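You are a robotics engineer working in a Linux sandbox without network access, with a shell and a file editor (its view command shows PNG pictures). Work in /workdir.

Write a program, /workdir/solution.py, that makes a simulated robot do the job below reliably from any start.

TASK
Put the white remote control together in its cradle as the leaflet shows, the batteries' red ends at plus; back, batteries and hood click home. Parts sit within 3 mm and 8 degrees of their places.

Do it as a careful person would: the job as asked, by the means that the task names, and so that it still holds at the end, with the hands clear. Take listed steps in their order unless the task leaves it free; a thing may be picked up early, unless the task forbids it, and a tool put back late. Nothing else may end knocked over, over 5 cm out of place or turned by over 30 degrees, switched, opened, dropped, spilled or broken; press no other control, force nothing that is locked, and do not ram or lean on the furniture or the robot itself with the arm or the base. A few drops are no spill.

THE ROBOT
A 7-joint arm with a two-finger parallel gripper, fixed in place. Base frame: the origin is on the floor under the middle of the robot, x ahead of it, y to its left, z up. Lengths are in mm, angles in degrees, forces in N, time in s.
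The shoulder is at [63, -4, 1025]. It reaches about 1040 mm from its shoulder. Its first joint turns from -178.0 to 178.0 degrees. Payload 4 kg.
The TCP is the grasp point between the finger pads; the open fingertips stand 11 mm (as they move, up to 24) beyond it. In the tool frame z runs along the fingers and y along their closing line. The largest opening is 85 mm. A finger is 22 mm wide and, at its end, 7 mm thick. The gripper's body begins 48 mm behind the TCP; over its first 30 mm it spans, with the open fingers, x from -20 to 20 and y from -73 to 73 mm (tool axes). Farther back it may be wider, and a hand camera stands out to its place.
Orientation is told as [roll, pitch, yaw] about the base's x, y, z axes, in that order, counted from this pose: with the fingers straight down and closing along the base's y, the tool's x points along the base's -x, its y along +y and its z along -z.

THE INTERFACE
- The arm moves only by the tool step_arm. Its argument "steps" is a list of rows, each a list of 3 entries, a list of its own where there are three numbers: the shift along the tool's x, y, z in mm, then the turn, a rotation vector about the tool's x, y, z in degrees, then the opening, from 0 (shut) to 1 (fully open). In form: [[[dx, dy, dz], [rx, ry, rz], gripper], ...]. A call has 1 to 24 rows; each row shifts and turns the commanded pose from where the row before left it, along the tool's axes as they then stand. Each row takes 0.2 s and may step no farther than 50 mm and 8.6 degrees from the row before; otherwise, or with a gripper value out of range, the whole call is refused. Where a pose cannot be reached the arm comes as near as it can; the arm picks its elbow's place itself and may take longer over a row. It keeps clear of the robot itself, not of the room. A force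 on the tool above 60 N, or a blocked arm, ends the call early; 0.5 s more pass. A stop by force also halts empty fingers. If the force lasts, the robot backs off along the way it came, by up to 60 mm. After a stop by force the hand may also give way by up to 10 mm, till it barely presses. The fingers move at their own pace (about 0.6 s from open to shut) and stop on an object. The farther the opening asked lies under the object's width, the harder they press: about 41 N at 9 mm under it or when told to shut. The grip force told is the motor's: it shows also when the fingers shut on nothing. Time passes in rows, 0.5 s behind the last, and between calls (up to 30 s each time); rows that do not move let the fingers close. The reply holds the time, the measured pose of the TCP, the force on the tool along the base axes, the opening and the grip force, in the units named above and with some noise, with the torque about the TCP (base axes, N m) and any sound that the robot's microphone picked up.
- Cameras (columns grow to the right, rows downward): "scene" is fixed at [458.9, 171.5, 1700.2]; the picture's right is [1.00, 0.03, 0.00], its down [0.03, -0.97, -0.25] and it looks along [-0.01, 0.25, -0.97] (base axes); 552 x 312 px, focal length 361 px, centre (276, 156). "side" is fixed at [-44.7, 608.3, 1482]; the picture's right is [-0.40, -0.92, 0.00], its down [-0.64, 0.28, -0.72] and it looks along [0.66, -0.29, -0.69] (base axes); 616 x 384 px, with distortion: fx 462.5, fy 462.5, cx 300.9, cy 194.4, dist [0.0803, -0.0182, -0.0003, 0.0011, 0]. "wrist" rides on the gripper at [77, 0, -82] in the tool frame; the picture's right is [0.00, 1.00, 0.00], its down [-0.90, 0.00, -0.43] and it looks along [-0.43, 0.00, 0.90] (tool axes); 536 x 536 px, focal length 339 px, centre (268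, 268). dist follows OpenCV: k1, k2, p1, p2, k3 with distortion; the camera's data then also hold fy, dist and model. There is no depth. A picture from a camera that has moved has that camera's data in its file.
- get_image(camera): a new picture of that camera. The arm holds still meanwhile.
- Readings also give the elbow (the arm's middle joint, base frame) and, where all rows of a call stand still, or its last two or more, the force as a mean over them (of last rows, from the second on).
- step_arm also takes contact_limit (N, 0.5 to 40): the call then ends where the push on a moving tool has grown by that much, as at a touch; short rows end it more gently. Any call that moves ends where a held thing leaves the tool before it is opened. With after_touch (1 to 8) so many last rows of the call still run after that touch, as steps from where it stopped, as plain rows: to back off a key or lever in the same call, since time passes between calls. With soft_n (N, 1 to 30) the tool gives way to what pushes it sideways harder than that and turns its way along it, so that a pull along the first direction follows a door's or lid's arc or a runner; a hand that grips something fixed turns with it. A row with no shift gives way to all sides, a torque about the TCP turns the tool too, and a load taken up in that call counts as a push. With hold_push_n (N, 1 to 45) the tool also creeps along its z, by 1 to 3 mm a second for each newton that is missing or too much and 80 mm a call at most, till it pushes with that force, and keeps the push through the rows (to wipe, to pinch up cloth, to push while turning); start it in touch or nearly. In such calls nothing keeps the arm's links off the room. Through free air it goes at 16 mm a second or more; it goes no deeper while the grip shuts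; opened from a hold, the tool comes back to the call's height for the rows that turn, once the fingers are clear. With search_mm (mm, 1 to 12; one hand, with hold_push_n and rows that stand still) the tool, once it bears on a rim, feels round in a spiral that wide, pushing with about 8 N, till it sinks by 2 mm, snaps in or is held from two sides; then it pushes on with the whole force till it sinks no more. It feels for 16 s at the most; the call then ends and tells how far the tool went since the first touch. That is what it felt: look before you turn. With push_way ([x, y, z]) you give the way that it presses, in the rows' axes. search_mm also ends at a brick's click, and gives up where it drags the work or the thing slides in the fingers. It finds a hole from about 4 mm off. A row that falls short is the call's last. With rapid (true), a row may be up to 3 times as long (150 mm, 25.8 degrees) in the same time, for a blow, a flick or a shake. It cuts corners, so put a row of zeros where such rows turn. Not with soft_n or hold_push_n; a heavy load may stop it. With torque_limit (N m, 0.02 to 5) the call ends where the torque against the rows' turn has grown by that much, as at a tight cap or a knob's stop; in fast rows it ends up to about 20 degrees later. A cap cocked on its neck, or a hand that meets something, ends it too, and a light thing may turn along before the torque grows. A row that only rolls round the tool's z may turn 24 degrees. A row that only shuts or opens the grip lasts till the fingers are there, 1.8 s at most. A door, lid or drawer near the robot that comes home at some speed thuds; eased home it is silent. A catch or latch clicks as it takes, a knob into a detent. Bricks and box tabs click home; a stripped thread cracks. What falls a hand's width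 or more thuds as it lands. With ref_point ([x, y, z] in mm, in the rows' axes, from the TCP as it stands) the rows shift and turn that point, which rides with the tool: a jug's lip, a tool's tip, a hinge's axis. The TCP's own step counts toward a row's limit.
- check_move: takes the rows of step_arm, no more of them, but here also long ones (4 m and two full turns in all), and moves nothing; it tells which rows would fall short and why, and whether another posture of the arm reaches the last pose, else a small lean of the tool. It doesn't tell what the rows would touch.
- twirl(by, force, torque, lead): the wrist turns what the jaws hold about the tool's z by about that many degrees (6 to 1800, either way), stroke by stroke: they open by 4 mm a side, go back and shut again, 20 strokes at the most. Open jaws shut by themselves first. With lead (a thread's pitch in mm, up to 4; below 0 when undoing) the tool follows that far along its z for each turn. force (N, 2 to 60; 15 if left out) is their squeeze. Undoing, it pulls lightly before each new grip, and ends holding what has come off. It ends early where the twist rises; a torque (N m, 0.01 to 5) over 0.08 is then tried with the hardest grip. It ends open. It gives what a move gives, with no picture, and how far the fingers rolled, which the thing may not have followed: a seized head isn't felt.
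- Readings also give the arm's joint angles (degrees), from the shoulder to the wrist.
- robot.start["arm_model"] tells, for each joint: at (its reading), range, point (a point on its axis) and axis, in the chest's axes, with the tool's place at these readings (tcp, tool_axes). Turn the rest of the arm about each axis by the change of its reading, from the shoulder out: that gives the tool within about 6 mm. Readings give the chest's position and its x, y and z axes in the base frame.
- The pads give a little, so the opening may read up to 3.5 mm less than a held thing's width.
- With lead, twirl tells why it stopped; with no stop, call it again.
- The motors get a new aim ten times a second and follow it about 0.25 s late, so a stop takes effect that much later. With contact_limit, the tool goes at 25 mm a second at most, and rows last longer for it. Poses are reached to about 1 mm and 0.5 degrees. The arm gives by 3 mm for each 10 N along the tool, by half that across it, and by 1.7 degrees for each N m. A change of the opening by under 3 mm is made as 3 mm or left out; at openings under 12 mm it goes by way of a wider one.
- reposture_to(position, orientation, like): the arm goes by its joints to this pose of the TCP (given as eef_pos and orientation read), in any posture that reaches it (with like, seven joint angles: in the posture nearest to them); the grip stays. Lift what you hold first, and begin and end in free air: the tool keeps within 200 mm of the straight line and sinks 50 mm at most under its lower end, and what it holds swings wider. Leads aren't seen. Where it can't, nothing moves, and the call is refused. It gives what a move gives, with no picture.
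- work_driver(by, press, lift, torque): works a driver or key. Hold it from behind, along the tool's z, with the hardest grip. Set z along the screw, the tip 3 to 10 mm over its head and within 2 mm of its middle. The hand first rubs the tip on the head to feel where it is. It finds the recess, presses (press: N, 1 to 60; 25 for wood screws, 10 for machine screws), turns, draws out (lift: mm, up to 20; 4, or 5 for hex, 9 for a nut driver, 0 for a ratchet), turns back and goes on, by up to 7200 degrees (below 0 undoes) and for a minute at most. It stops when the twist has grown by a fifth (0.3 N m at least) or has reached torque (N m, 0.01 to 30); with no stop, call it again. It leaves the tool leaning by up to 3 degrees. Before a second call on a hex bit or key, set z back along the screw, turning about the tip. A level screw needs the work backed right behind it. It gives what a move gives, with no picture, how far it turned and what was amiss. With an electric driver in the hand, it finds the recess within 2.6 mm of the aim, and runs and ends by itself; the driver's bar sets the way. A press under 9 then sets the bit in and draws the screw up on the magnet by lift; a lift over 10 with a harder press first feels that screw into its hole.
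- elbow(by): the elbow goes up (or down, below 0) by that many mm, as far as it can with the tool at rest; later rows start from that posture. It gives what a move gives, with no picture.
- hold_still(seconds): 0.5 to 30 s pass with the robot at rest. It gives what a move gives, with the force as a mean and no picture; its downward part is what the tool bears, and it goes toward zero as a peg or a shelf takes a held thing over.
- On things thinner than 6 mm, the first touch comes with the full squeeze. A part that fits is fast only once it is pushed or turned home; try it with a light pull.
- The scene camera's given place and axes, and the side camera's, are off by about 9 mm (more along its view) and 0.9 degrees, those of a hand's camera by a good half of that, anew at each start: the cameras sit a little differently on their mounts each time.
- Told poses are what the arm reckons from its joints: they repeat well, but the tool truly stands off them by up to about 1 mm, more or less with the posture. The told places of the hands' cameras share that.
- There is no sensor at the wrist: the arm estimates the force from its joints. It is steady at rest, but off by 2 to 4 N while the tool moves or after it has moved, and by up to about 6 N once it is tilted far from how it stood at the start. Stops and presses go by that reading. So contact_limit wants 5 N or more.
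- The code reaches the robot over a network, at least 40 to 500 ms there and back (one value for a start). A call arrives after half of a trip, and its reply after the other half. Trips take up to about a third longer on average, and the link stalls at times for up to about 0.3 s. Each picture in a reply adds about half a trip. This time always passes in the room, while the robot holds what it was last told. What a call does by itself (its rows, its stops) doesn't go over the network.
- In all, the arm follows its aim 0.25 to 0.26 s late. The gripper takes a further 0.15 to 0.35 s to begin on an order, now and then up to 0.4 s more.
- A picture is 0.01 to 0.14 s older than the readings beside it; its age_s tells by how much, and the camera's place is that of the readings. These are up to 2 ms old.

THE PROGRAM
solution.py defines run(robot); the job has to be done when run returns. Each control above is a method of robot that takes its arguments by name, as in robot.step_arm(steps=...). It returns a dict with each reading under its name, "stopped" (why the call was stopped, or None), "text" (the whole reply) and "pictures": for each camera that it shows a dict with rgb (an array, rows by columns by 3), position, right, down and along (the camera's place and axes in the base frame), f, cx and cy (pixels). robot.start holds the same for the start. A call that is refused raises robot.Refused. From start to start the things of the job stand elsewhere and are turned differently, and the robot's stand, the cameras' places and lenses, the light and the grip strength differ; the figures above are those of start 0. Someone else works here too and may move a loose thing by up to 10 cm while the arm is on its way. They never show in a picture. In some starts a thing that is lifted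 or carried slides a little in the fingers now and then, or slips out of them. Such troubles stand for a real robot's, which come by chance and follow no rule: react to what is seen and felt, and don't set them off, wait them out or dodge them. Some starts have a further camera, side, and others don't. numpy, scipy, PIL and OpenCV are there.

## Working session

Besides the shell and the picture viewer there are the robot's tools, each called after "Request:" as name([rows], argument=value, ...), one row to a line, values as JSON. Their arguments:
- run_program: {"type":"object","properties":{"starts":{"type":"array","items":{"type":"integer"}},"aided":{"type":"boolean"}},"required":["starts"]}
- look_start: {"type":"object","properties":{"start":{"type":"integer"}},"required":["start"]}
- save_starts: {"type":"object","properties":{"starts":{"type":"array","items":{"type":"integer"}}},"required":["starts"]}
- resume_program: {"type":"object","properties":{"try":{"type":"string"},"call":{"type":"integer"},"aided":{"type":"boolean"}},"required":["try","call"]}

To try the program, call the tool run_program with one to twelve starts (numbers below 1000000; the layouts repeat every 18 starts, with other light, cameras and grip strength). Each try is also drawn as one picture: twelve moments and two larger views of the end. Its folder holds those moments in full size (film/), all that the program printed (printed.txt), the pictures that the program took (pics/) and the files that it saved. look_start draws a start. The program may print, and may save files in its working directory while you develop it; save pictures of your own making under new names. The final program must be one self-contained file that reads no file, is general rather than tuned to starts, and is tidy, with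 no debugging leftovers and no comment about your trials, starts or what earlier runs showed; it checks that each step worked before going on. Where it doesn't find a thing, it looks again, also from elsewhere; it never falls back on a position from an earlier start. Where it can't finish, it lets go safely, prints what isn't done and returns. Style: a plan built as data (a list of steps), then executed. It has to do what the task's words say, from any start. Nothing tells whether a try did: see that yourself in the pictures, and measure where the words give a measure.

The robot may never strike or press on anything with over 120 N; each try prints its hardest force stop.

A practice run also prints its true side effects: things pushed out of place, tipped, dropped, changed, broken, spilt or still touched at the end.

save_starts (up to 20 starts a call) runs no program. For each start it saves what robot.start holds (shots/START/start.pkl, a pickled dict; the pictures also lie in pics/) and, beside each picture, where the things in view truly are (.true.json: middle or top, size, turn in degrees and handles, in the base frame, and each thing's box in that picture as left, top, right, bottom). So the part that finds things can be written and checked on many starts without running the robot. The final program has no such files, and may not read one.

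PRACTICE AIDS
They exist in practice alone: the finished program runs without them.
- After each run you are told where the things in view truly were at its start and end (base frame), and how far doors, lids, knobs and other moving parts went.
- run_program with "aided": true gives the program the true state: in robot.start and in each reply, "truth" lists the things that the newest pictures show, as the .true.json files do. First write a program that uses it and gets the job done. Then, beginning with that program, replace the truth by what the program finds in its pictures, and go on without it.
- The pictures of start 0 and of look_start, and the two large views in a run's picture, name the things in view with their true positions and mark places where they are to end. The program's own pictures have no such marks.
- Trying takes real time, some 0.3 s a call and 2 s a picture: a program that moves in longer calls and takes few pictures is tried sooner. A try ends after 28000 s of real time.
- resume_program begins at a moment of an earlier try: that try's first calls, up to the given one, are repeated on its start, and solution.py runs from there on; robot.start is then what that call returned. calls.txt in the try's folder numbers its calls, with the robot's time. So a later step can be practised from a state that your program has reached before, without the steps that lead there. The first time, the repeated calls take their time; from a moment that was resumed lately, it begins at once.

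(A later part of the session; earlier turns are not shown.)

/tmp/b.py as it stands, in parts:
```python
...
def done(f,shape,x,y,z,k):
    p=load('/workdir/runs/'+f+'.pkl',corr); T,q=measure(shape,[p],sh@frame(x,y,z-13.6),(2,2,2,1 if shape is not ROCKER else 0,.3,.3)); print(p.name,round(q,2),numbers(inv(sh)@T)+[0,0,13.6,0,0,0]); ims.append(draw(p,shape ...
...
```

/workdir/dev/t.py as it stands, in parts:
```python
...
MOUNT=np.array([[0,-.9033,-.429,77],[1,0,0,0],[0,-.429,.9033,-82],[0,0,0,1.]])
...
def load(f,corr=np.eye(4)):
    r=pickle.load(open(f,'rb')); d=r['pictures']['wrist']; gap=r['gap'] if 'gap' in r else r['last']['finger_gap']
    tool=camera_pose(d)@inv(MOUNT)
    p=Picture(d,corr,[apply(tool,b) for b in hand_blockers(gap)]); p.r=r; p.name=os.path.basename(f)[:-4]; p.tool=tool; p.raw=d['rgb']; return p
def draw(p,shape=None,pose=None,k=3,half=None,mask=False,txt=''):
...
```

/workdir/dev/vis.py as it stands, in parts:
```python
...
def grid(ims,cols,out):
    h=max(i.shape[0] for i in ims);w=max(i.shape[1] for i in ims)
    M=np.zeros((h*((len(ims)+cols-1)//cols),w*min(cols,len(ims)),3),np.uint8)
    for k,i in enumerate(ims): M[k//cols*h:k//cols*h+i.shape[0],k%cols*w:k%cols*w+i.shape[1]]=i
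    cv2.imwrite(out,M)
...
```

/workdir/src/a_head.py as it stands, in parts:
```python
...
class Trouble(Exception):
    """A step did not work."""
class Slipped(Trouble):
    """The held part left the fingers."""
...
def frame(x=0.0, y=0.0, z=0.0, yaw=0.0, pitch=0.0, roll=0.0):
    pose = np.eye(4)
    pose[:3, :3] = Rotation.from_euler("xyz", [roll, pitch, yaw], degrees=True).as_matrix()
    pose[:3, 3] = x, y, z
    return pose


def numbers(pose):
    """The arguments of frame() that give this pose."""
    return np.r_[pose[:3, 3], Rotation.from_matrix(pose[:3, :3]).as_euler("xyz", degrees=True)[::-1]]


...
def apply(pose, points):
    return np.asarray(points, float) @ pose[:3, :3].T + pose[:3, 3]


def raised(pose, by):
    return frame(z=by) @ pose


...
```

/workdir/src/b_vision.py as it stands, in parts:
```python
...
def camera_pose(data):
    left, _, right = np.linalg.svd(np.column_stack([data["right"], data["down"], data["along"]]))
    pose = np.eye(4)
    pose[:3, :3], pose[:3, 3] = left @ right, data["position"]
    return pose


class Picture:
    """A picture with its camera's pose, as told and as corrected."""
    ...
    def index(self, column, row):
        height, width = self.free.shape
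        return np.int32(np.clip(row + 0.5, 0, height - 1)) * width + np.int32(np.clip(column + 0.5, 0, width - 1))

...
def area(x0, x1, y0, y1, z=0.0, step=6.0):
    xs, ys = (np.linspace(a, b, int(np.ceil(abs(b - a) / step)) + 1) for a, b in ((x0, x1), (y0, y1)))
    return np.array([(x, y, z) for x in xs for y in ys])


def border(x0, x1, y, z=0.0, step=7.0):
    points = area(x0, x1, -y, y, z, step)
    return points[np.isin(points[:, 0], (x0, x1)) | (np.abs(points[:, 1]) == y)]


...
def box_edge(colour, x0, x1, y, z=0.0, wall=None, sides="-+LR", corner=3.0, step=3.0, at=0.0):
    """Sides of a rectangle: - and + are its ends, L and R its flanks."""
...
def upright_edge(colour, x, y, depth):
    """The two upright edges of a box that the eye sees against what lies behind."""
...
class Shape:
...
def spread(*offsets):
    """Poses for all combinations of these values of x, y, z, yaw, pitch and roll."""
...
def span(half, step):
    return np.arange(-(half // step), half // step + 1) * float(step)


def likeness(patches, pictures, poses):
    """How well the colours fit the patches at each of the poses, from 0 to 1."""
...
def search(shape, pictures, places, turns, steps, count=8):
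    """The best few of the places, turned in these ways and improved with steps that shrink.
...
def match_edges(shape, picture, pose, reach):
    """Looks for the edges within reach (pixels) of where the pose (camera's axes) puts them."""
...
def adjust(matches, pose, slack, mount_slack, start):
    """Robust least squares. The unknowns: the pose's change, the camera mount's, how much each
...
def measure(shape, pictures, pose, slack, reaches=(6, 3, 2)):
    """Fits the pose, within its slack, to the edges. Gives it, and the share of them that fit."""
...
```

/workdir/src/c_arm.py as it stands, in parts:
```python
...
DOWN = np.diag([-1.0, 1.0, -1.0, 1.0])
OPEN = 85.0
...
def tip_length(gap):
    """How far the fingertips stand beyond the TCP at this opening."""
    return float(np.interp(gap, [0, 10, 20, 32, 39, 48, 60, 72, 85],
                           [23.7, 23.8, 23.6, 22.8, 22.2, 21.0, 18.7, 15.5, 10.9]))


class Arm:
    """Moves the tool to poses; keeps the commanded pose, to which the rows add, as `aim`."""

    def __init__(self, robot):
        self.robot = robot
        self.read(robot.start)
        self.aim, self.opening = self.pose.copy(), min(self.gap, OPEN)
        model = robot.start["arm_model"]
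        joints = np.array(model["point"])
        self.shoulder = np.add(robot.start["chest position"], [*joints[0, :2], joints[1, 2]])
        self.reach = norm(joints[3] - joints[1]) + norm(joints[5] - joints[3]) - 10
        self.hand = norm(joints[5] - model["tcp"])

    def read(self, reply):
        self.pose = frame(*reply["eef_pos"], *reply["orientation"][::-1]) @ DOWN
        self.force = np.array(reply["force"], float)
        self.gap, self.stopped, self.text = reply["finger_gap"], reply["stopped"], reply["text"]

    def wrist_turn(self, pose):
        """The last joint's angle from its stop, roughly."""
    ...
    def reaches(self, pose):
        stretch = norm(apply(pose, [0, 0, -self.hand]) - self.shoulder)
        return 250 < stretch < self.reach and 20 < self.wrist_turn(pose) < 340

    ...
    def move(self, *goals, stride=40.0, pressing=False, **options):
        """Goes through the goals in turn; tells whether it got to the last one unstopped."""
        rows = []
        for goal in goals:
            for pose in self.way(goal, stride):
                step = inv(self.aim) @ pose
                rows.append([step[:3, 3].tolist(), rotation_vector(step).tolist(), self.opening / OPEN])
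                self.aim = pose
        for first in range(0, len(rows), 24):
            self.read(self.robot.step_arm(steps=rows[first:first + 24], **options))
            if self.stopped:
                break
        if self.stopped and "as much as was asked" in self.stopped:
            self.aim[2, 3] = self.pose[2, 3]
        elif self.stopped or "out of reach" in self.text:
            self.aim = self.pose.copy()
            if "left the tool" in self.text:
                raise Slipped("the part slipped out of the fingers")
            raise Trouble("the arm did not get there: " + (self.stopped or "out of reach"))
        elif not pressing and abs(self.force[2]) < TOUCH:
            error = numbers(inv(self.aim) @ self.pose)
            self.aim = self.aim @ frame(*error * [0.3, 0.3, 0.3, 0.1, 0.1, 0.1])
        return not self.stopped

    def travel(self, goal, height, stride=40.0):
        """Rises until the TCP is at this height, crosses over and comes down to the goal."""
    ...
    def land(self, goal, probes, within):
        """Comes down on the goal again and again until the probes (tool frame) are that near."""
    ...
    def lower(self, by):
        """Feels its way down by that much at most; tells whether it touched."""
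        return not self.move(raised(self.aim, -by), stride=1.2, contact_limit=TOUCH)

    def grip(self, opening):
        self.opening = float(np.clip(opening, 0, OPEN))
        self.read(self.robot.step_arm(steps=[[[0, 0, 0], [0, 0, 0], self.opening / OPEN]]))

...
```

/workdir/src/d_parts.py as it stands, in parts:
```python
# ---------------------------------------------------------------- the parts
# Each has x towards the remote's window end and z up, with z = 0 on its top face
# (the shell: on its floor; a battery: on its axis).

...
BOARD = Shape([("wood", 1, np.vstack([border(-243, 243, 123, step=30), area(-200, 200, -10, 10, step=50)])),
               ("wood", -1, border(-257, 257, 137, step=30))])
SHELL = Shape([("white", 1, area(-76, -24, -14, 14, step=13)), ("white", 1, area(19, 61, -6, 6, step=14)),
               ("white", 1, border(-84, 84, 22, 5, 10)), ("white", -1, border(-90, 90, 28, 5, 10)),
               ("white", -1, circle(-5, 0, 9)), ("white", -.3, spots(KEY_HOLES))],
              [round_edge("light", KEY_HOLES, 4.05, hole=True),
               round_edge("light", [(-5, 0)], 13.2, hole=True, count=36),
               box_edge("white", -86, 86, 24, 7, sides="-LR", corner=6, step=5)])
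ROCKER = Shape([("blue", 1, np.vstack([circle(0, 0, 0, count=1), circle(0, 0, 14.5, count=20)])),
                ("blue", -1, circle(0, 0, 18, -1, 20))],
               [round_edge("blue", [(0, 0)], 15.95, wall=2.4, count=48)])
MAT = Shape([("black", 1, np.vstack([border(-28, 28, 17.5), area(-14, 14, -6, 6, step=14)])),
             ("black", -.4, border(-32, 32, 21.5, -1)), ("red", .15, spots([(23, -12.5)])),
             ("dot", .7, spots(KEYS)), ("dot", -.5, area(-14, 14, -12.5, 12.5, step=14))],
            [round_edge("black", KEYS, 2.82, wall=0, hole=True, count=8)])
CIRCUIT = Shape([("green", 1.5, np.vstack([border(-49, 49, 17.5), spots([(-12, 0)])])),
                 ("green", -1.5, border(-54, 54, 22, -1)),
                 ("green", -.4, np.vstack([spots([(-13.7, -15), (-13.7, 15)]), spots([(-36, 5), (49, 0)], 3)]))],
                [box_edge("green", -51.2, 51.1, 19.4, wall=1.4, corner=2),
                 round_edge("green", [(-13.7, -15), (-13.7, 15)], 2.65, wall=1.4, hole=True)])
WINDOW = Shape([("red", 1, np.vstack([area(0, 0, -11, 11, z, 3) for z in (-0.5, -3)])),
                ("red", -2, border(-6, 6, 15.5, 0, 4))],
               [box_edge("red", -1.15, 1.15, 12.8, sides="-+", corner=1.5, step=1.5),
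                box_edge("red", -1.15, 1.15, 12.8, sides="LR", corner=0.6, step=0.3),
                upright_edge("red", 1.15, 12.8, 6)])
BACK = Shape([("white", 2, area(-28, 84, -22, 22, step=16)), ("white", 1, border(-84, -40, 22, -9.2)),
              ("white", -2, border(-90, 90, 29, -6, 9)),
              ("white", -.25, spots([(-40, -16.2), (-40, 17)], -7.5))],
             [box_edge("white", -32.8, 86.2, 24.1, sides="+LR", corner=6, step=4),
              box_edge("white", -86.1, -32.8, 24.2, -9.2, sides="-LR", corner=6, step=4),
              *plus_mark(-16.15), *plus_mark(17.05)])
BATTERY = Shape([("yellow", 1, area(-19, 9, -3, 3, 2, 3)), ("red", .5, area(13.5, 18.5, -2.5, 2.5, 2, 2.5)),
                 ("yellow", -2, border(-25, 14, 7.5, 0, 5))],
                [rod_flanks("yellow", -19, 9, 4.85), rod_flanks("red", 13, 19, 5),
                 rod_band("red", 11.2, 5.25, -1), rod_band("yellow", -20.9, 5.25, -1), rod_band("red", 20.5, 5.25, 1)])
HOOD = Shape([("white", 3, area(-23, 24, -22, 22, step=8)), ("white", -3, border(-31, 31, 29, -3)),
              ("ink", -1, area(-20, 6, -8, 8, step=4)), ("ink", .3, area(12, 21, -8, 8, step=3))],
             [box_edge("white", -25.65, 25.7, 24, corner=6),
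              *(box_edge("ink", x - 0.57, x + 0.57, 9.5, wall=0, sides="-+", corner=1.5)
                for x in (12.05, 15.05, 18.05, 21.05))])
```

View /tmp/m1.png

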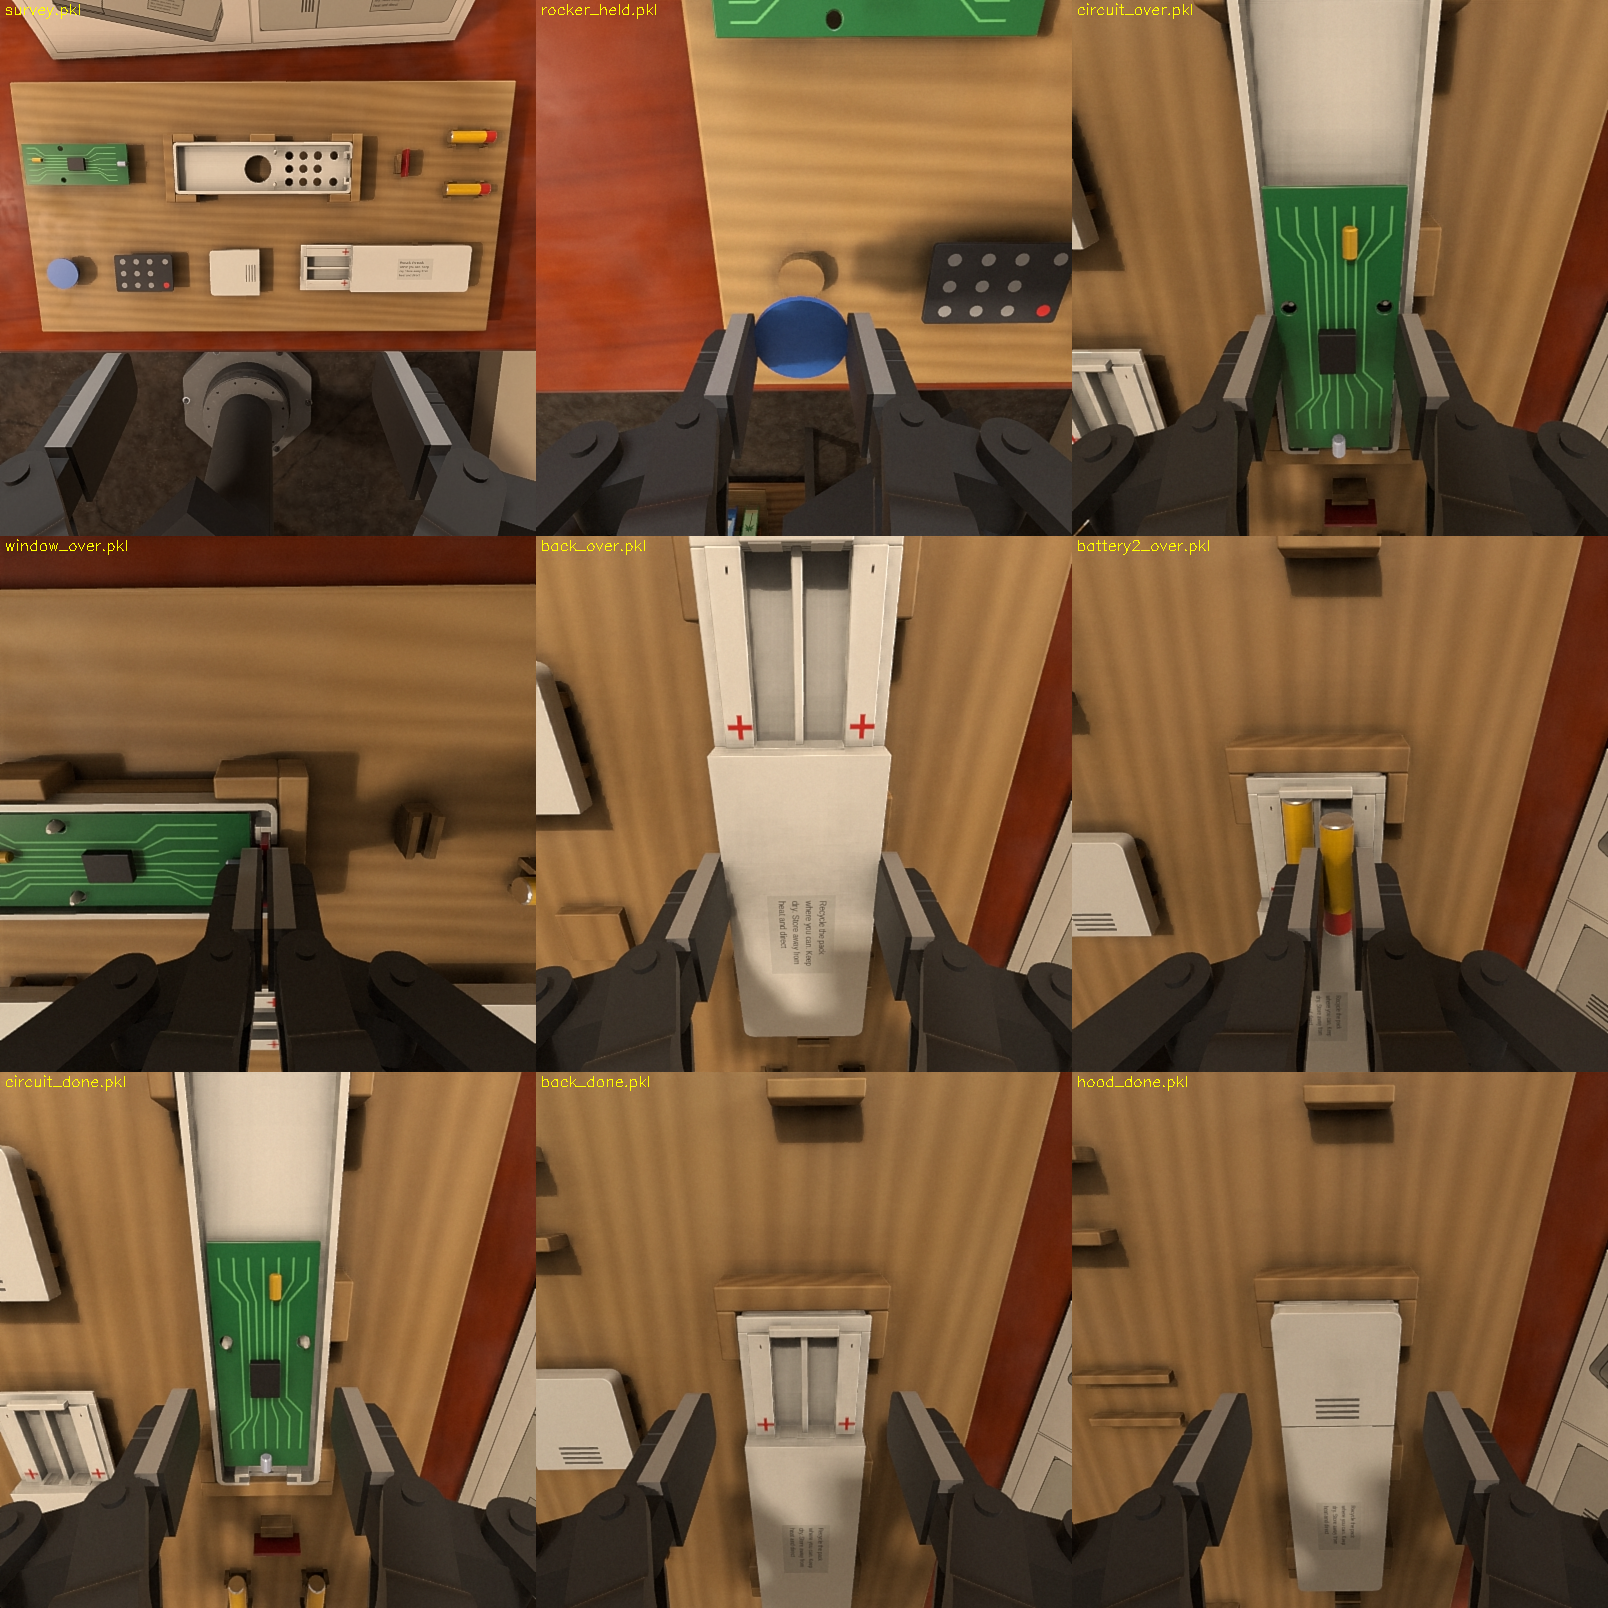

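```bash
cd /workdir && cat > /tmp/a.py <<'E'
exec(open('dev/t.py').read())
for s in (0,3,7,12,16):
    r=pickle.load(open(f'shots/{s}/start.pkl','rb'))
    T=frame(*r['eef_pos'],*r['orientation'][::-1])@DOWN
    d=r['pictures']['wrist']
    print(s,numbers(inv(MOUNT)@inv(T)@camera_pose(d)),d['f'],d['cx'],d['rgb'].shape,list(r['pictures']),r['finger_gap'],np.round(T[:3,3]))
print(d['right'],d['position'],d.keys())
corr=frame(.68,1.82,11.09,.45,-.03,.03)
def hand_blockers(gap):
    inner,tip=gap/2-.2,tip_length(gap)
    boxes=[[(11.5,inner,inner+7.5,tip-1),(11.5,inner,inner+9,tip-38)],[(8,inner+6,inner+11,tip-10),(14,inner+6,inner+22,tip-45)],[(15,inner+6,inner+32,tip-42),(20,0,80,-58)]]
    return [np.array([(sx*x,side*y,z) for x,*ys,z in box for y in ys for sx in(-1,1)]) for box in boxes for side in(-1,1)]
ims=[draw(load(f'runs/{n}.pkl',corr),k=2,mask=True)[540:,140:940] for n in('011_start4/rocker_held','011_start4/back_over','012_start4/battery2_over','011_start4/window_over','012_start4/hood_done')]
cal=pickle.load(open('dev/cal13.pkl','rb'))
ims.append(draw(load('runs/013_start0/c5.pkl',cal[0][1]),k=2,mask=True)[540:,0:800])
grid(ims,2,'/tmp/m1.png')
E
python3 /tmp/a.py
```

```text
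0 [ 0.4  -0.6   1.49 -0.04  0.   -0.12] 339.2 268.0 (536, 536, 3) ['scene', 'wrist', 'side'] 85.3 [ 368.  277. 1096.]
3 [ 0.77 -0.37  1.49  0.06  0.07 -0.09] 339.2 268.0 (536, 536, 3) ['scene', 'wrist', 'side'] 85.2 [ 203.  318. 1100.]
7 [ 0.5  -0.69  1.22 -0.02  0.04 -0.12] 339.2 268.0 (536, 536, 3) ['scene', 'wrist', 'side'] 85.1 [ 440.   59. 1088.]
12 [ 0.63 -0.73  1.54 -0.1  -0.05 -0.04] 339.2 268.0 (536, 536, 3) ['scene', 'wrist', 'side'] 85.2 [ 350.  267. 1097.]
16 [ 0.7  -0.47  1.22 -0.12 -0.02 -0.07] 339.2 268.0 (536, 536, 3) ['scene', 'wrist', 'side'] 85.3 [ 440.  155. 1052.]
[-0.  1. -0.] [ 362.7  155.9 1133.1] dict_keys(['position', 'right', 'down', 'along', 'f', 'cx', 'cy', 'age_s', 'rgb'])
```

View /tmp/m1.png

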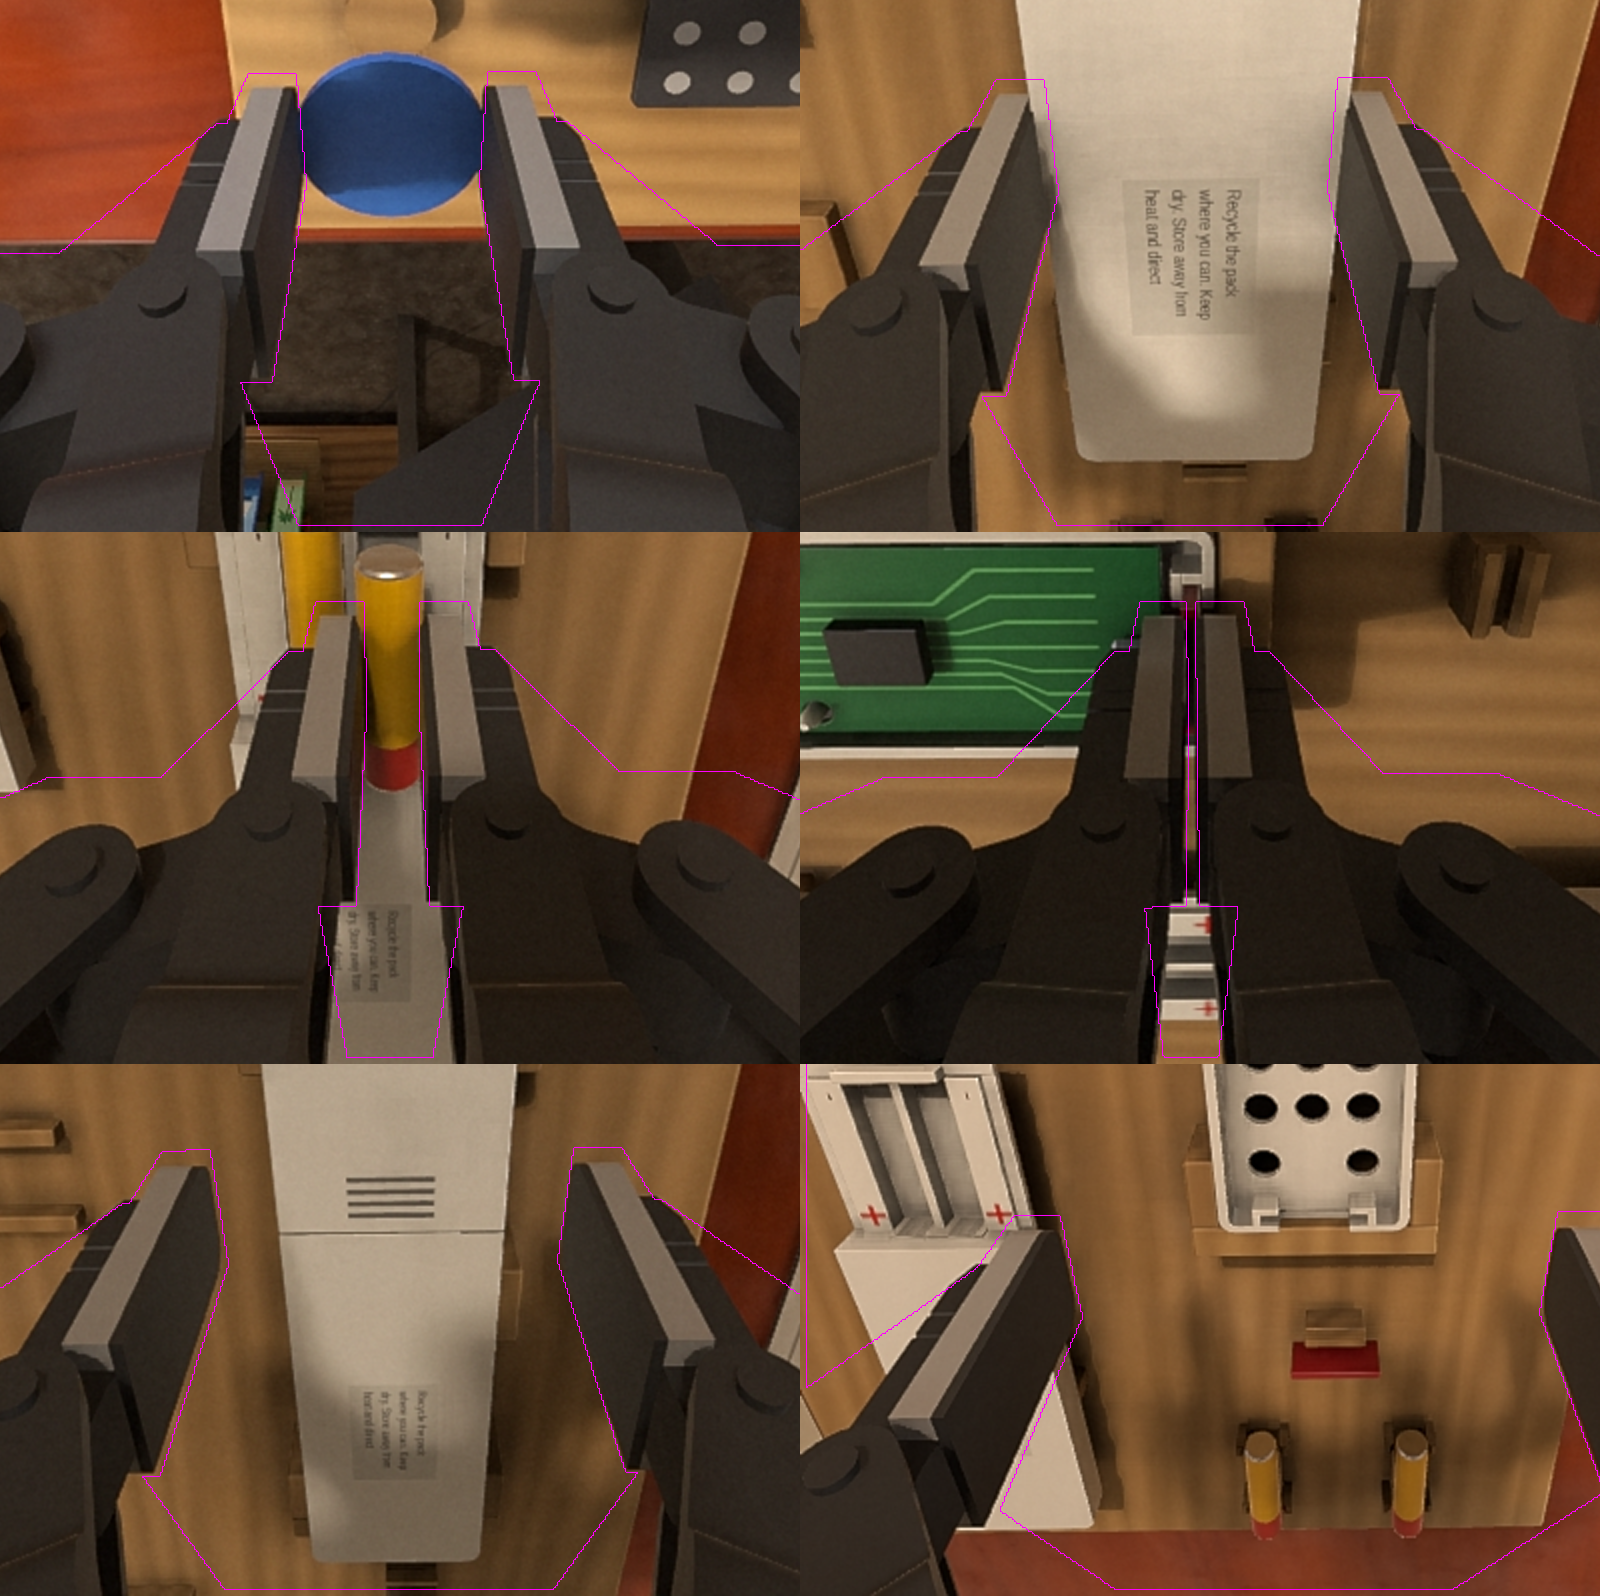

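```bash
cd /workdir && cat > /tmp/a.py <<'E'
exec(open('dev/t.py').read())
for s in (0,2,3,6,10,13,14,16):
    A=[]
    for f in sorted(glob.glob(f'runs/013_start{s}/*.pkl')):
        r=pickle.load(open(f,'rb')); M=inv(r['tool'])@camera_pose(r['pictures']['wrist']); A.append(np.r_[M[:3,3],numbers(inv(MOUNT)@M)[3:]])
    r=pickle.load(open(f'shots/{s}/start.pkl','rb')); M=inv(frame(*r['eef_pos'],*r['orientation'][::-1])@DOWN)@camera_pose(r['pictures']['wrist'])
    print(s,np.median(A,0),np.std(A,0),'start',M[:3,3])
for f in sorted(glob.glob('runs/01[12]_start4/*.pkl')):
    r=pickle.load(open(f,'rb')); l=r['last']; M=inv(frame(*l['eef_pos'],*l['orientation'][::-1])@DOWN)@camera_pose(r['pictures']['wrist']); print(f[-20:],l['finger_gap'],M[:3,3])
print([repr(x) for x in r['pictures']['wrist']['right']])
E
python3 /tmp/a.py
```

```text
0 [ 76.93   0.44 -80.67  -0.03   0.06  -0.05] [0.23 0.25 0.34 0.05 0.04 0.07] start [ 76.9   0.4 -80.4]
2 [ 76.93   0.57 -80.63   0.     0.02  -0.04] [0.2  0.25 0.2  0.06 0.07 0.07] start [ 76.6    0.37 -80.4 ]
3 [ 76.87   0.46 -80.62  -0.01   0.01   0.01] [0.27 0.22 0.4  0.07 0.06 0.07] start [ 76.7    0.77 -80.5 ]
6 [ 77.     0.6  -80.6   -0.07   0.05  -0.08] [0.45 0.36 0.31 0.08 0.05 0.07] start [ 76.94   0.4  -80.57]
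10 [ 76.87   0.42 -80.64  -0.01  -0.01  -0.06] [0.31 0.21 0.25 0.06 0.06 0.06] start [ 76.9    0.47 -80.5 ]
13 [ 76.86   0.56 -80.6    0.1   -0.05  -0.07] [0.29 0.36 0.42 0.06 0.05 0.05] start [ 76.8   0.5 -80.5]
14 [ 76.86   0.36 -80.51   0.03   0.07  -0.08] [0.27 0.23 0.4  0.06 0.05 0.07] start [ 76.8    0.54 -80.6 ]
16 [ 76.79   0.49 -80.57  -0.08   0.03  -0.11] [0.51 0.23 0.27 0.08 0.04 0.05] start [ 76.9   0.7 -80.7]
start4/back_done.pkl 58.1 [ 77.22   0.29 -80.73]
start4/back_held.pkl 48.0 [ 76.72   0.78 -80.7 ]
_start4/back_low.pkl 48.0 [ 76.65   0.56 -80.6 ]
start4/back_over.pkl 48.0 [ 76.72   0.49 -80.4 ]
art4/back_pushed.pkl 48.0 [ 77.15   0.36 -80.7 ]
rt4/circuit_done.pkl 45.1 [ 77.15   0.5  -80.3 ]
rt4/circuit_held.pkl 39.1 [ 77.15   0.65 -80.57]
rt4/circuit_over.pkl 38.9 [ 77.     0.36 -80.6 ]
_start4/mat_done.pkl 45.1 [ 76.58   0.47 -80.7 ]
_start4/mat_held.pkl 39.1 [ 76.65   0.72 -80.6 ]
_start4/mat_over.pkl 38.9 [ 76.79   0.26 -80.6 ]
art4/rocker_done.pkl 38.9 [ 76.93   0.56 -80.63]
art4/rocker_held.pkl 31.9 [ 76.93   0.56 -80.93]
art4/window_done.pkl 13.9 [ 77.07   0.71 -80.63]
art4/window_held.pkl 2.4 [ 77.     0.64 -80.83]
art4/window_over.pkl 2.4 [ 77.07   0.57 -80.53]
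art4/back_pushed.pkl 48.0 [ 76.58   0.34 -80.63]
4/battery11_done.pkl 0.0 [ 76.79   0.15 -80.47]
t4/battery1_done.pkl 16.1 [ 76.93   0.29 -80.27]
t4/battery1_held.pkl 10.1 [ 77.     0.5  -80.67]
t4/battery1_over.pkl 10.1 [ 76.93   0.57 -80.47]
4/battery21_done.pkl 0.0 [ 77.01   0.93 -80.77]
t4/battery2_done.pkl 16.1 [ 77.01   0.37 -80.43]
t4/battery2_held.pkl 10.1 [ 76.58   0.49 -80.8 ]
t4/battery2_over.pkl 10.1 [ 76.86   0.49 -80.7 ]
start4/hood_done.pkl 58.1 [ 76.93   0.71 -80.8 ]
start4/hood_held.pkl 48.0 [ 76.93   0.57 -80.47]
start4/hood_over.pkl 48.0 [ 76.86   0.64 -80.37]
['np.float64(0.7078)', 'np.float64(0.7064)', 'np.float64(-0.0026)']
```

```bash
cd /workdir && python3 - <<'E'
s=open('src/c_arm.py').read()
s=s.replace('''class Arm:
''','''def hand_boxes(gap):
    """Corners, in the tool frame, of boxes that cover the fingers and their links."""
    inner, tip = gap / 2 - 0.2, tip_length(gap)
    boxes = [[(11.5, inner, inner + 7.5, tip), (11.5, inner, inner + 9, tip - 38)],
             [(8, inner + 6, inner + 12, tip - 8), (14, inner + 6, inner + 22, tip - 44)],
             [(15, inner + 6, inner + 32, tip - 42), (20, 0, 80, -58)]]
    return [np.array([(front * x, side * y, z) for x, *ys, z in box for y in ys for front in (-1, 1)])
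            for box in boxes for side in (-1, 1)]


def lowest_tip(tool, gap):
    """The height of the fingertips' lowest corner."""
    return apply(tool, [(x, y, tip_length(gap)) for x in (-11, 11) for y in (-gap / 2, gap / 2)])[:, 2].min()


class Arm:
''')
s=s.replace('''        self.robot = robot
        self.read(robot.start)''','''        self.robot, self.snapped = robot, False
        self.read(robot.start)''')
s=s.replace('''reply["stopped"], reply["text"]
''','''reply["stopped"], reply["text"]
        self.snapped |= "heard: snap" in self.text
''')
i=s.index('    def grip(self')
s=s[:i]+'''    def push(self, force):
        """Presses down step by step until a snap is heard or this force is reached, giving way
        to what pushes it aside, and eases off. Tells whether it snapped."""
        start, bias = self.aim.copy(), self.force.copy()
        for _ in range(20):
            last = self.snapped or self.force[2] - bias[2] > force
            aside = np.clip(0.15 * (self.force - bias)[:2], -1, 1)
            self.move(frame(*aside, -2) @ self.aim, pressing=True)
            if last:
                break
        self.move(raised(start, self.pose[2, 3] - start[2, 3]), stride=8, pressing=True)
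        return self.snapped

    def stay(self, rows):
        self.read(self.robot.step_arm(steps=[[[0, 0, 0], [0, 0, 0], self.opening / OPEN]] * rows))
        if "left the tool" in self.text:
            raise Slipped("the part slipped out of the fingers")

    def grip(self, opening):
        self.opening = float(np.clip(opening, 0, OPEN))
        self.stay(1)


'''
open('src/c_arm.py','w').write(s)
s=open('src/d_parts.py').read()
i=s.index('WINDOW = '); j=s.index('BACK = ')
s=s[:i]+'''WINDOW = Shape([("red", 1, np.vstack([area(-11, 11, 0, 0, z, 3) for z in (-0.5, -3)])),
                ("red", -2, border(-15.5, 15.5, 6, 0, 4))],
               [box_edge("red", -12.8, 12.8, 1.15, sides="LR", corner=1.5, step=1.5),
                box_edge("red", -12.8, 12.8, 1.15, sides="-+", corner=0.6, step=0.3),
                upright_edge("red", 12.8, 1.15, 6)])
'''+s[j:]
s=s.replace("(-13.7, 15)], 2.65","(-13.7, 15)], 2.5")
s=s.replace('''# Each has x towards the remote's window end and z up, with z = 0 on its top face
# (the shell: on its floor; a battery: on its axis).''','''# Each has x along its length and z up, with z = 0 on its top face (the shell: on its floor;
# a battery: on its axis). The fingers close along y.''')
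open('src/d_parts.py','w').write(s)
E
cat > src/e_job.py <<'E'
# ---------------------------------------------------------------- the plan
# Places are in the site's frame: on the board's top under the middle of the shell,
# x towards the window end, y towards the leaflet.

FLOOR = 13.6
BOARD_MIDDLE = (0, -45, 10)
TABLE_HEIGHT = 775.0


@dataclass
class Part:
    name: str
    shape: Shape
    length: float
    width: float
    rest: float             # its height on its stand
    depth: float            # how far below it the fingertips go
    squeeze: float          # how far under its width the fingers are told to shut
    hold: float = 0.0       # where along it they take it
    symmetry: float = 360   # the turn after which it looks the same
    rolls: bool = False


@dataclass
class Step:
    part: Part
    seat: tuple             # x, y, z, yaw
    carry: float            # its height on the way
    entry: float            # its height just before it can meet the seat
    tips: float = 0.0       # the fingertips stay above this until then
    inside: float = None    # lowered, it must get below this; without, it is let go at the entry
    press: str = None       # "held" in the fingers, or let go and with their "tips"


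CELL = Part("battery", BATTERY, 44, 10.4, rest=11.2, depth=3.8, squeeze=6, rolls=True)
PLAN = [
    Step(Part("rocker", ROCKER, 32, 32, rest=14.35, depth=3.5, squeeze=4, symmetry=0),
         seat=(-5, 0, 16, -90), carry=36, entry=21.5, inside=18.6),
    Step(Part("key mat", MAT, 60, 39, rest=14.4, depth=3.8, squeeze=4),
         seat=(47, 0, 16.3, 0), carry=36, entry=22, tips=21.3),
    Step(Part("circuit board", CIRCUIT, 102, 39, rest=13.4, depth=3.7, squeeze=4),
         seat=(25.7, 0, 17.6, 0), carry=36, entry=24, tips=21.3),
    Step(Part("window", WINDOW, 25.6, 2.4, rest=19.6, depth=3.8, squeeze=2.4, symmetry=180),
         seat=(82.3, 0, 25.7, -90), carry=44, entry=33.8, inside=28),
    Step(Part("back", BACK, 172, 48, rest=20.1, depth=7, squeeze=9, hold=10),
         seat=(0, 0, 31.1, 0), carry=47, entry=38, inside=33.2, press="held"),
    Step(CELL, seat=(-57.5, -7.1, 24, 0), carry=45, entry=31.5, press="tips"),
    Step(CELL, seat=(-57.5, 7.1, 24, 0), carry=45, entry=31.5, tips=29.3, press="tips"),
    Step(Part("hood", HOOD, 51.4, 48, rest=14.25, depth=5.7, squeeze=9),
         seat=(-60.4, 0, 31.4, 0), carry=48, entry=38, inside=33.6, press="held"),
]
CALIBRATION_VIEWS = [((25, 0, FLOOR), -90, 10, 220), ((25, 0, FLOOR), -180, 0, 170),
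                     ((-35, 0, FLOOR), -90, 0, 160), ((75, 0, FLOOR), -90, 0, 160),
                     ((25, 0, FLOOR), 0, 22, 160), ((25, 0, FLOOR), 0, -12, 175), ((25, 0, FLOOR), 0, 0, 150)]
LEANS = sorted(((pitch, roll) for pitch in span(30, 5) for roll in span(30, 5)), key=lambda lean: np.hypot(*lean))


# ---------------------------------------------------------------- the job

def note(*a):
    pass


class Job:
    def __init__(self, robot):
        self.robot, self.arm = robot, Arm(robot)
        self.mounts = [inv(self.arm.pose) @ camera_pose(robot.start["pictures"]["wrist"])]
        self.correction = np.eye(4)
        self.site = self.overview = self.grasp = None
        self.done = []

    # ------------------------------------------------------------ looking

    @property
    def mount(self):
        """The wrist camera's pose on the tool, as told."""
        first = self.mounts[0]
        return first @ frame(*np.median([numbers(inv(first) @ mount) for mount in self.mounts], axis=0))

    def picture(self):
        self.arm.stay(2)
        data = self.robot.get_image(camera="wrist")["pictures"]["wrist"]
        self.mounts.append(inv(self.arm.pose) @ camera_pose(data))
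        tool = camera_pose(data) @ inv(self.mount)
        return Picture(data, self.correction, [apply(tool, box) for box in hand_boxes(self.arm.gap)])

    def look(self, spot, yaw, pitch=0, distance=140):
        """A picture of a spot on the site, with the hand open and leaning as far as its reach asks."""
        for more, roll in LEANS:
            tool = self.site @ frame(*spot, yaw, pitch + more, roll) @ DOWN
            camera = tool @ self.mount
            tool[:3, 3] -= apply(camera, [0, -0.15 * distance, distance]) - tool[:3, 3]
            if self.arm.reaches(tool) and tool[2, 3] > self.site[2, 3] + 60:
                self.arm.opening = OPEN
                self.arm.travel(tool, self.site[2, 3] + 70)
                return self.picture()
        raise Trouble("a view is out of reach")

    def survey(self):
        self.overview = self.look(BOARD_MIDDLE, -90, 15, 350)

    def height(self, pose):
        return pose[2, 3] - self.site[2, 3]

    # ------------------------------------------------------------ getting to know the site

    def find_site(self):
        for camera in sorted(set(self.robot.start["pictures"]) - {"wrist"}):
            picture = Picture(self.robot.get_image(camera=camera)["pictures"][camera])
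            boards = search(BOARD, [picture], spread(span(900, 16) + 200, span(900, 16), TABLE_HEIGHT),
                            spread(0, 0, 0, np.arange(0, 180, 6)), (12, 12, 25, 4))
            for _, board in boards[:2]:
                facing = board[:2, 1] @ board[:2, 3] > 0
                self.site = board @ frame(yaw=0 if facing else 180) @ frame(y=-BOARD_MIDDLE[1])
                self.survey()
                shells = search(SHELL, [self.overview], self.site @ spread(span(120, 4), span(120, 4), FLOOR),
                                spread(0, 0, 0, np.arange(0, 360, 5)), (3, 3, 12, 3), 4)
                for _, shell in shells:
                    shell, quality = measure(SHELL, [self.overview], shell, (4, 4, 15, 2, 0.1, 0.1))
                    if quality > 0.7:
                        self.site = frame(*numbers(shell)[:4]) @ frame(z=-FLOOR)
                        return
        raise Trouble("the shell in its cradle was not found")

    def calibrate(self):
        """Works out the shell's pose and how the wrist camera truly sits, from several views and a touch."""
        shell, matches = self.site @ frame(z=FLOOR), []
        for view in CALIBRATION_VIEWS:
            picture = self.look(*view)
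            places = shell @ spread(span(21, 3), span(21, 3), span(8, 8))
            for _, pose in search(SHELL, [picture], places, [np.eye(4)], (2, 2, 5, 1), 1):
                pose, quality = measure(SHELL, [picture], pose, (3, 3, 6, 1.5, 1, 1))
                if quality > 0.7:
                    matches.append(match_edges(SHELL, picture, inv(picture.camera) @ pose, 2))
        if len(matches) < 5:
            raise Trouble("the shell was not seen well enough")
        for touched in (False, True):
            values = np.zeros(12 + len(SHELL.edges) + 3 * len(matches))
            shell = self.site @ frame(z=FLOOR)
            for _ in range(2):
                values, miss = adjust(matches, shell, (20, 20, 0.15 if touched else 20, 2, 0, 0),
                                      (10, 10, 15, 1, 1, 1), values)
            self.site = shell @ frame(*values[:6]) @ frame(z=-FLOOR)
            note("cal", len(matches), numbers(self.site)[:4], values[6:12], np.mean(np.abs(miss) < 0.8), np.abs(values[15:]).max())
            if np.mean(np.abs(miss) < 0.8) < 0.85:
                raise Trouble("the views of the shell disagree")
            if not touched:
                self.site = raised(self.site, self.touch((-45, 0), FLOOR + 5, 10) - FLOOR)
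                self.arm.move(raised(self.arm.aim, 50))
        self.correction = self.correction @ frame(*values[6:12])
        self.overview.camera = self.overview.told @ self.correction

    def touch(self, spot, height, by):
        """Feels down with shut fingers from this height; gives the height of what they meet."""
        self.arm.opening = 0
        tool = self.site @ frame(*spot, height + tip_length(0)) @ DOWN
        self.arm.travel(raised(tool, 8), self.site[2, 3] + 70)
        self.arm.land(tool, [(0, 0, 0)], 0.4)
        if not self.arm.lower(by):
            raise Trouble("the fingers felt nothing where they should")
        return self.height(self.arm.pose) - tip_length(0)

    # ------------------------------------------------------------ finding a part

    def candidates(self, step):
        part = step.part
        turns = step.seat[3] + (span(part.symmetry / 2, 6) if part.symmetry else 0)
        places = self.site @ spread(span(255, 3), span(135, 3) + BOARD_MIDDLE[1], part.rest)
        found = search(part.shape, [self.overview], places, spread(0, 0, 0, turns),
                       (2, 2, 3, 3 * bool(part.symmetry)))
        taken = [apply(self.site, done.seat[:3]) for done in self.done if done.part is part]
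        found = [(score, pose) for score, pose in found if all(norm(pose[:3, 3] - seat) > 20 for seat in taken)]
        note("cand", *[f"{s:.2f}@{np.round(numbers(inv(self.site) @ p)[:4])}" for s, p in found[:3]])
        return [pose for score, pose in found if score > 0.6 * found[0][0]][:3]

    def inspect(self, part, guess):
        """Measures a part from two sides. Gives its pose, or None if it is not there."""
        x, y, z, yaw = numbers(inv(self.site) @ guess)[:4]
        yaws = (0, -90) if abs(yaw + 90) < 45 else (-90, 0)
        pictures = [self.look((x, y, z), turn, 0, max(140, part.length)) for turn in yaws]
        spin = bool(part.symmetry)
        places = guess @ spread(span(9, 3), span(9, 3), span(3, 3))
        starts = search(part.shape, pictures, places, spread(0, 0, 0, span(8 * spin, 4)), (2, 2, 2, 2 * spin), 1)
        slack = (3, 3, 3, 4 * spin, 1.5, 1.5 * (not part.rolls))
        fits = [measure(part.shape, pictures, start, slack) for start in [guess] + [pose for _, pose in starts]]
        pose, quality = max(fits, key=lambda fit: fit[1])
        score = likeness(part.shape.patches, pictures, pose[None])[0]
        note("seen", numbers(inv(self.site) @ pose), *[f"q{f[1]:.2f}" for f in fits], f"s{score:.2f}")
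        return pose if quality > 0.55 and score > 0.25 else None

    def locate(self, step):
        for attempt in range(3):
            for guess in self.candidates(step):
                pose = self.inspect(step.part, guess)
                if pose is not None:
                    return pose
                if attempt == 0:
                    break
            self.survey()
        raise Trouble("it was not found")

    # ------------------------------------------------------------ taking and holding

    def grasp_for(self, step, pose):
        """The most upright tool pose within reach that takes the part."""
        part = step.part
        for lean in sorted(span(28, 1), key=abs):
            leans = [(lean, 0), (0, lean)] if part.rolls else [(lean, 0)]
            for pitch, roll in leans:
                depth = part.depth - 0.45 * 11 * abs(np.sin(np.radians(pitch)))
                tool = pose @ frame(part.hold, 0, -depth, 0, pitch, roll) @ DOWN @ frame(z=-tip_length(part.width))
                if self.arm.reaches(tool) and self.arm.reaches(raised(tool, step.carry - part.rest)):
                    note("lean", pitch, roll) if lean else 0
                    return tool, pose @ frame(roll=roll)
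        raise Trouble("it lies out of reach")

    def take(self, step, pose):
        arm, part = self.arm, step.part
        tool, pose = self.grasp_for(step, pose)
        arm.opening = part.width + 10
        arm.travel(raised(tool, part.depth + 8), tool[2, 3] + step.carry - part.rest)
        if arm.lower(part.depth + 6):
            raise Trouble("the fingers met something on their way down")
        arm.land(tool, [(0, 0, 20)], 0.3)
        arm.grip(part.width - part.squeeze)
        if abs(arm.gap - part.width) > 2:
            raise Trouble("the fingers did not close on it")
        x, _, z, _, pitch, _ = numbers(inv(arm.pose @ DOWN) @ pose)
        self.grasp = DOWN @ frame(x, 0, z, 0, pitch * bool(part.symmetry or True))
        arm.move(raised(arm.aim, step.carry - part.rest), stride=12)

    def check_grasp(self, part):
        """Measures how the part lies in the fingers; gives how far it has moved there."""
        picture = self.picture()
        if abs(self.arm.gap - part.width) > 2:
            raise Slipped("the part slipped out of the fingers")
        tool = picture.told @ inv(self.mount)
        if part.width < 5:
            return 0
        slack = (2, 0.2, 0.5, 0.3 * bool(part.symmetry), 1.0, 0.2 * (not part.rolls))
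        fits = [measure(part.shape, [picture], tool @ self.grasp @ frame(x), slack) for x in (0, -4, 4)]
        pose, quality = max(fits, key=lambda fit: fit[1] - 0.01 * norm((inv(tool @ self.grasp) @ fit[0])[:3, 3]))
        change = inv(tool @ self.grasp) @ pose
        note("held", numbers(change), *[f"q{f[1]:.2f}" for f in fits])
        if quality > 0.5:
            self.grasp = self.grasp @ change
        return norm(apply(change, self.ends(part)) - self.ends(part), axis=1).max()

    @staticmethod
    def ends(part):
        return np.array([(-part.length / 2, 0, 0), (part.length / 2, 0, 0)])

    # ------------------------------------------------------------ fitting

    def tool_over(self, step, height, shift=(0, 0)):
        x, y, _, yaw = step.seat
        tool = self.site @ frame(x, y, height, yaw) @ frame(*shift) @ inv(self.grasp)
        return raised(tool, max(0, step.tips + self.site[2, 3] - lowest_tip(tool, step.part.width)))

    def line_up(self, step, shift):
        for _ in range(4):
            self.arm.land(self.tool_over(step, step.entry, shift), apply(self.grasp, self.ends(step.part) * [0.6, 0, 0]), 0.22)
            if self.check_grasp(step.part) < 0.5:
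                return

    def insert(self, step):
        arm, part = self.arm, step.part
        self.check_grasp(part)
        arm.move(self.tool_over(step, step.carry), stride=20)
        self.check_grasp(part)
        for shift in ((0, 0), (0, 0.6), (0, -0.6), (0.8, 0), (-0.8, 0), (0, 1.2), (0, -1.2)):
            self.line_up(step, shift)
            note("over", numbers(inv(self.site @ frame(*step.seat)) @ arm.pose @ self.grasp))
            if step.inside is None:
                return
            arm.snapped = False
            touched = arm.lower(self.height(arm.pose @ self.grasp) - step.seat[2] + 4)
            note("down", touched, numbers(inv(self.site @ frame(*step.seat)) @ arm.pose @ self.grasp))
            if self.height(arm.pose @ self.grasp) < step.inside:
                return
            arm.move(raised(arm.aim, step.entry - self.height(arm.pose @ self.grasp)), stride=5)
        raise Trouble("it does not go into its seat")

    def let_go(self, part):
        self.arm.grip(part.width + (6 if part.width < 45 else 10) + 5 * (part.width < 5))
        self.grasp = None
        self.arm.move(raised(self.arm.aim, 30), stride=12)

    def is_seated(self, step):
        seat = self.site @ frame(*step.seat)
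        pose = self.inspect(step.part, seat)
        if pose is None:
            return False
        error = apply(inv(seat) @ pose, self.ends(step.part)) - self.ends(step.part)
        return np.abs(error).max() < 2

    def fit(self, step):
        arm, part = self.arm, step.part
        self.take(step, self.locate(step))
        self.insert(step)
        if step.press == "held":
            note("snap", arm.push(48), numbers(inv(self.site @ frame(*step.seat)) @ arm.pose @ self.grasp))
        self.let_go(part)
        if step.press == "tips":
            self.inspect(part, self.site @ frame(*step.seat) @ frame(z=5.5))
            arm.snapped = False
            note("touch", self.touch(step.seat[:2], step.seat[2] + 14, 12))
            note("snap", arm.push(48), self.height(arm.pose) - tip_length(0))
            arm.move(raised(arm.aim, 30))
        if not self.is_seated(step) or (step.press and not arm.snapped):
            raise Trouble("it does not sit in its place")

    def withdraw(self):
        if self.grasp is not None:
            self.arm.lower(40)
            self.arm.grip(self.arm.gap + 8)
        self.arm.move(raised(self.arm.aim, 60))


def run(robot):
    job = Job(robot)
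    try:
        job.find_site()
        job.calibrate()
        for step in PLAN:
            note("==", step.part.name)
            job.fit(step)
            job.done.append(step)
        print("The remote control is put together.")
    except (Trouble, robot.Refused) as trouble:
        print(f"Stopped: {trouble}. Not done:", ", ".join(step.part.name for step in PLAN[len(job.done):]))
    job.withdraw()
E
cat > dev/debug.py <<'E'

# ---- development hooks
import pickle as _pk, time as _tm
np.set_printoptions(suppress=True, linewidth=200, precision=2)
_LOG = open('log.txt', 'w')
_J = {}
def note(*a):
    print(f"[{_J.get('n',0)}|{_J.get('t',0):.0f}]", *[f'{x:.2f}' if isinstance(x, float) else x for x in a], file=_LOG, flush=True)
_init, _run = Job.__init__, run
def _init2(self, robot):
    _init(self, robot); _J['job'] = self
Job.__init__ = _init2
class _Spy:
    def __init__(s, r): s._r = r; s.start = r.start; s.Refused = r.Refused
    def step_arm(s, **k):
        _J['n'] = _J.get('n', 0) + 1
        r = s._r.step_arm(**k); _J['t'] = r['time']
        x = [l[:110] for l in r['text'].splitlines() if not l.startswith(('time','eef','orient','force:','torque:','finger_gap','grip_force','joint','elbow','chest','mean force')) and 'as much as was asked' not in l]
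        if x: note('   !', *x, r['force'])
        return r
    def get_image(s, **k):
        _J['n'] = _J.get('n', 0) + 1
        r = s._r.get_image(**k); j = _J['job']
        _pk.dump(dict(pictures=r['pictures'], truth=r.get('truth'), gap=j.arm.gap, tool=j.arm.pose, site=j.site, corr=j.correction, mount=j.mount, grasp=j.grasp, step=len(j.done)), open(f"p{_J['n']:03d}.pkl", 'wb'))
        if r.get('truth') and j.site is not None:
            for t in r['truth']:
                c = apply(inv(j.site), t['centre']); key = (t['name'], c[1] > 0 and 'yellow' in t['name'])
                if abs(c[0]) < 330 and -260 < c[1] < 110 and (key not in _J or norm(_J[key][:3] - c) > 1.5 or abs(_J[key][3] - t['tilt']) > 1.5):
                    _J[key] = np.r_[c, t['tilt']]
                    if len(j.done) or j.correction[0, 3]: note('      T', t['name'], np.round(c, 1), 'yaw', round(t['yaw'] - numbers(j.site)[3], 1), 'tilt', t['tilt'], np.round(np.array(t['foot_top_z']) - j.site[2, 3], 1))
        return r
def run(robot):
    t0 = _tm.process_time()
    try: _run(_Spy(robot))
    finally: note('cpu', _tm.process_time() - t0)
E
cat > dev/build.sh <<'E'
#!/bin/bash
cd /workdir; cat src/a_head.py src/b_vision.py src/c_arm.py src/d_parts.py src/e_job.py "$@" > solution.py; python3 -c "import ast;ast.parse(open('solution.py').read())"; wc -l solution.py
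E
chmod +x dev/build.sh; dev/build.sh dev/debug.py
```

```text
904 solution.py
```

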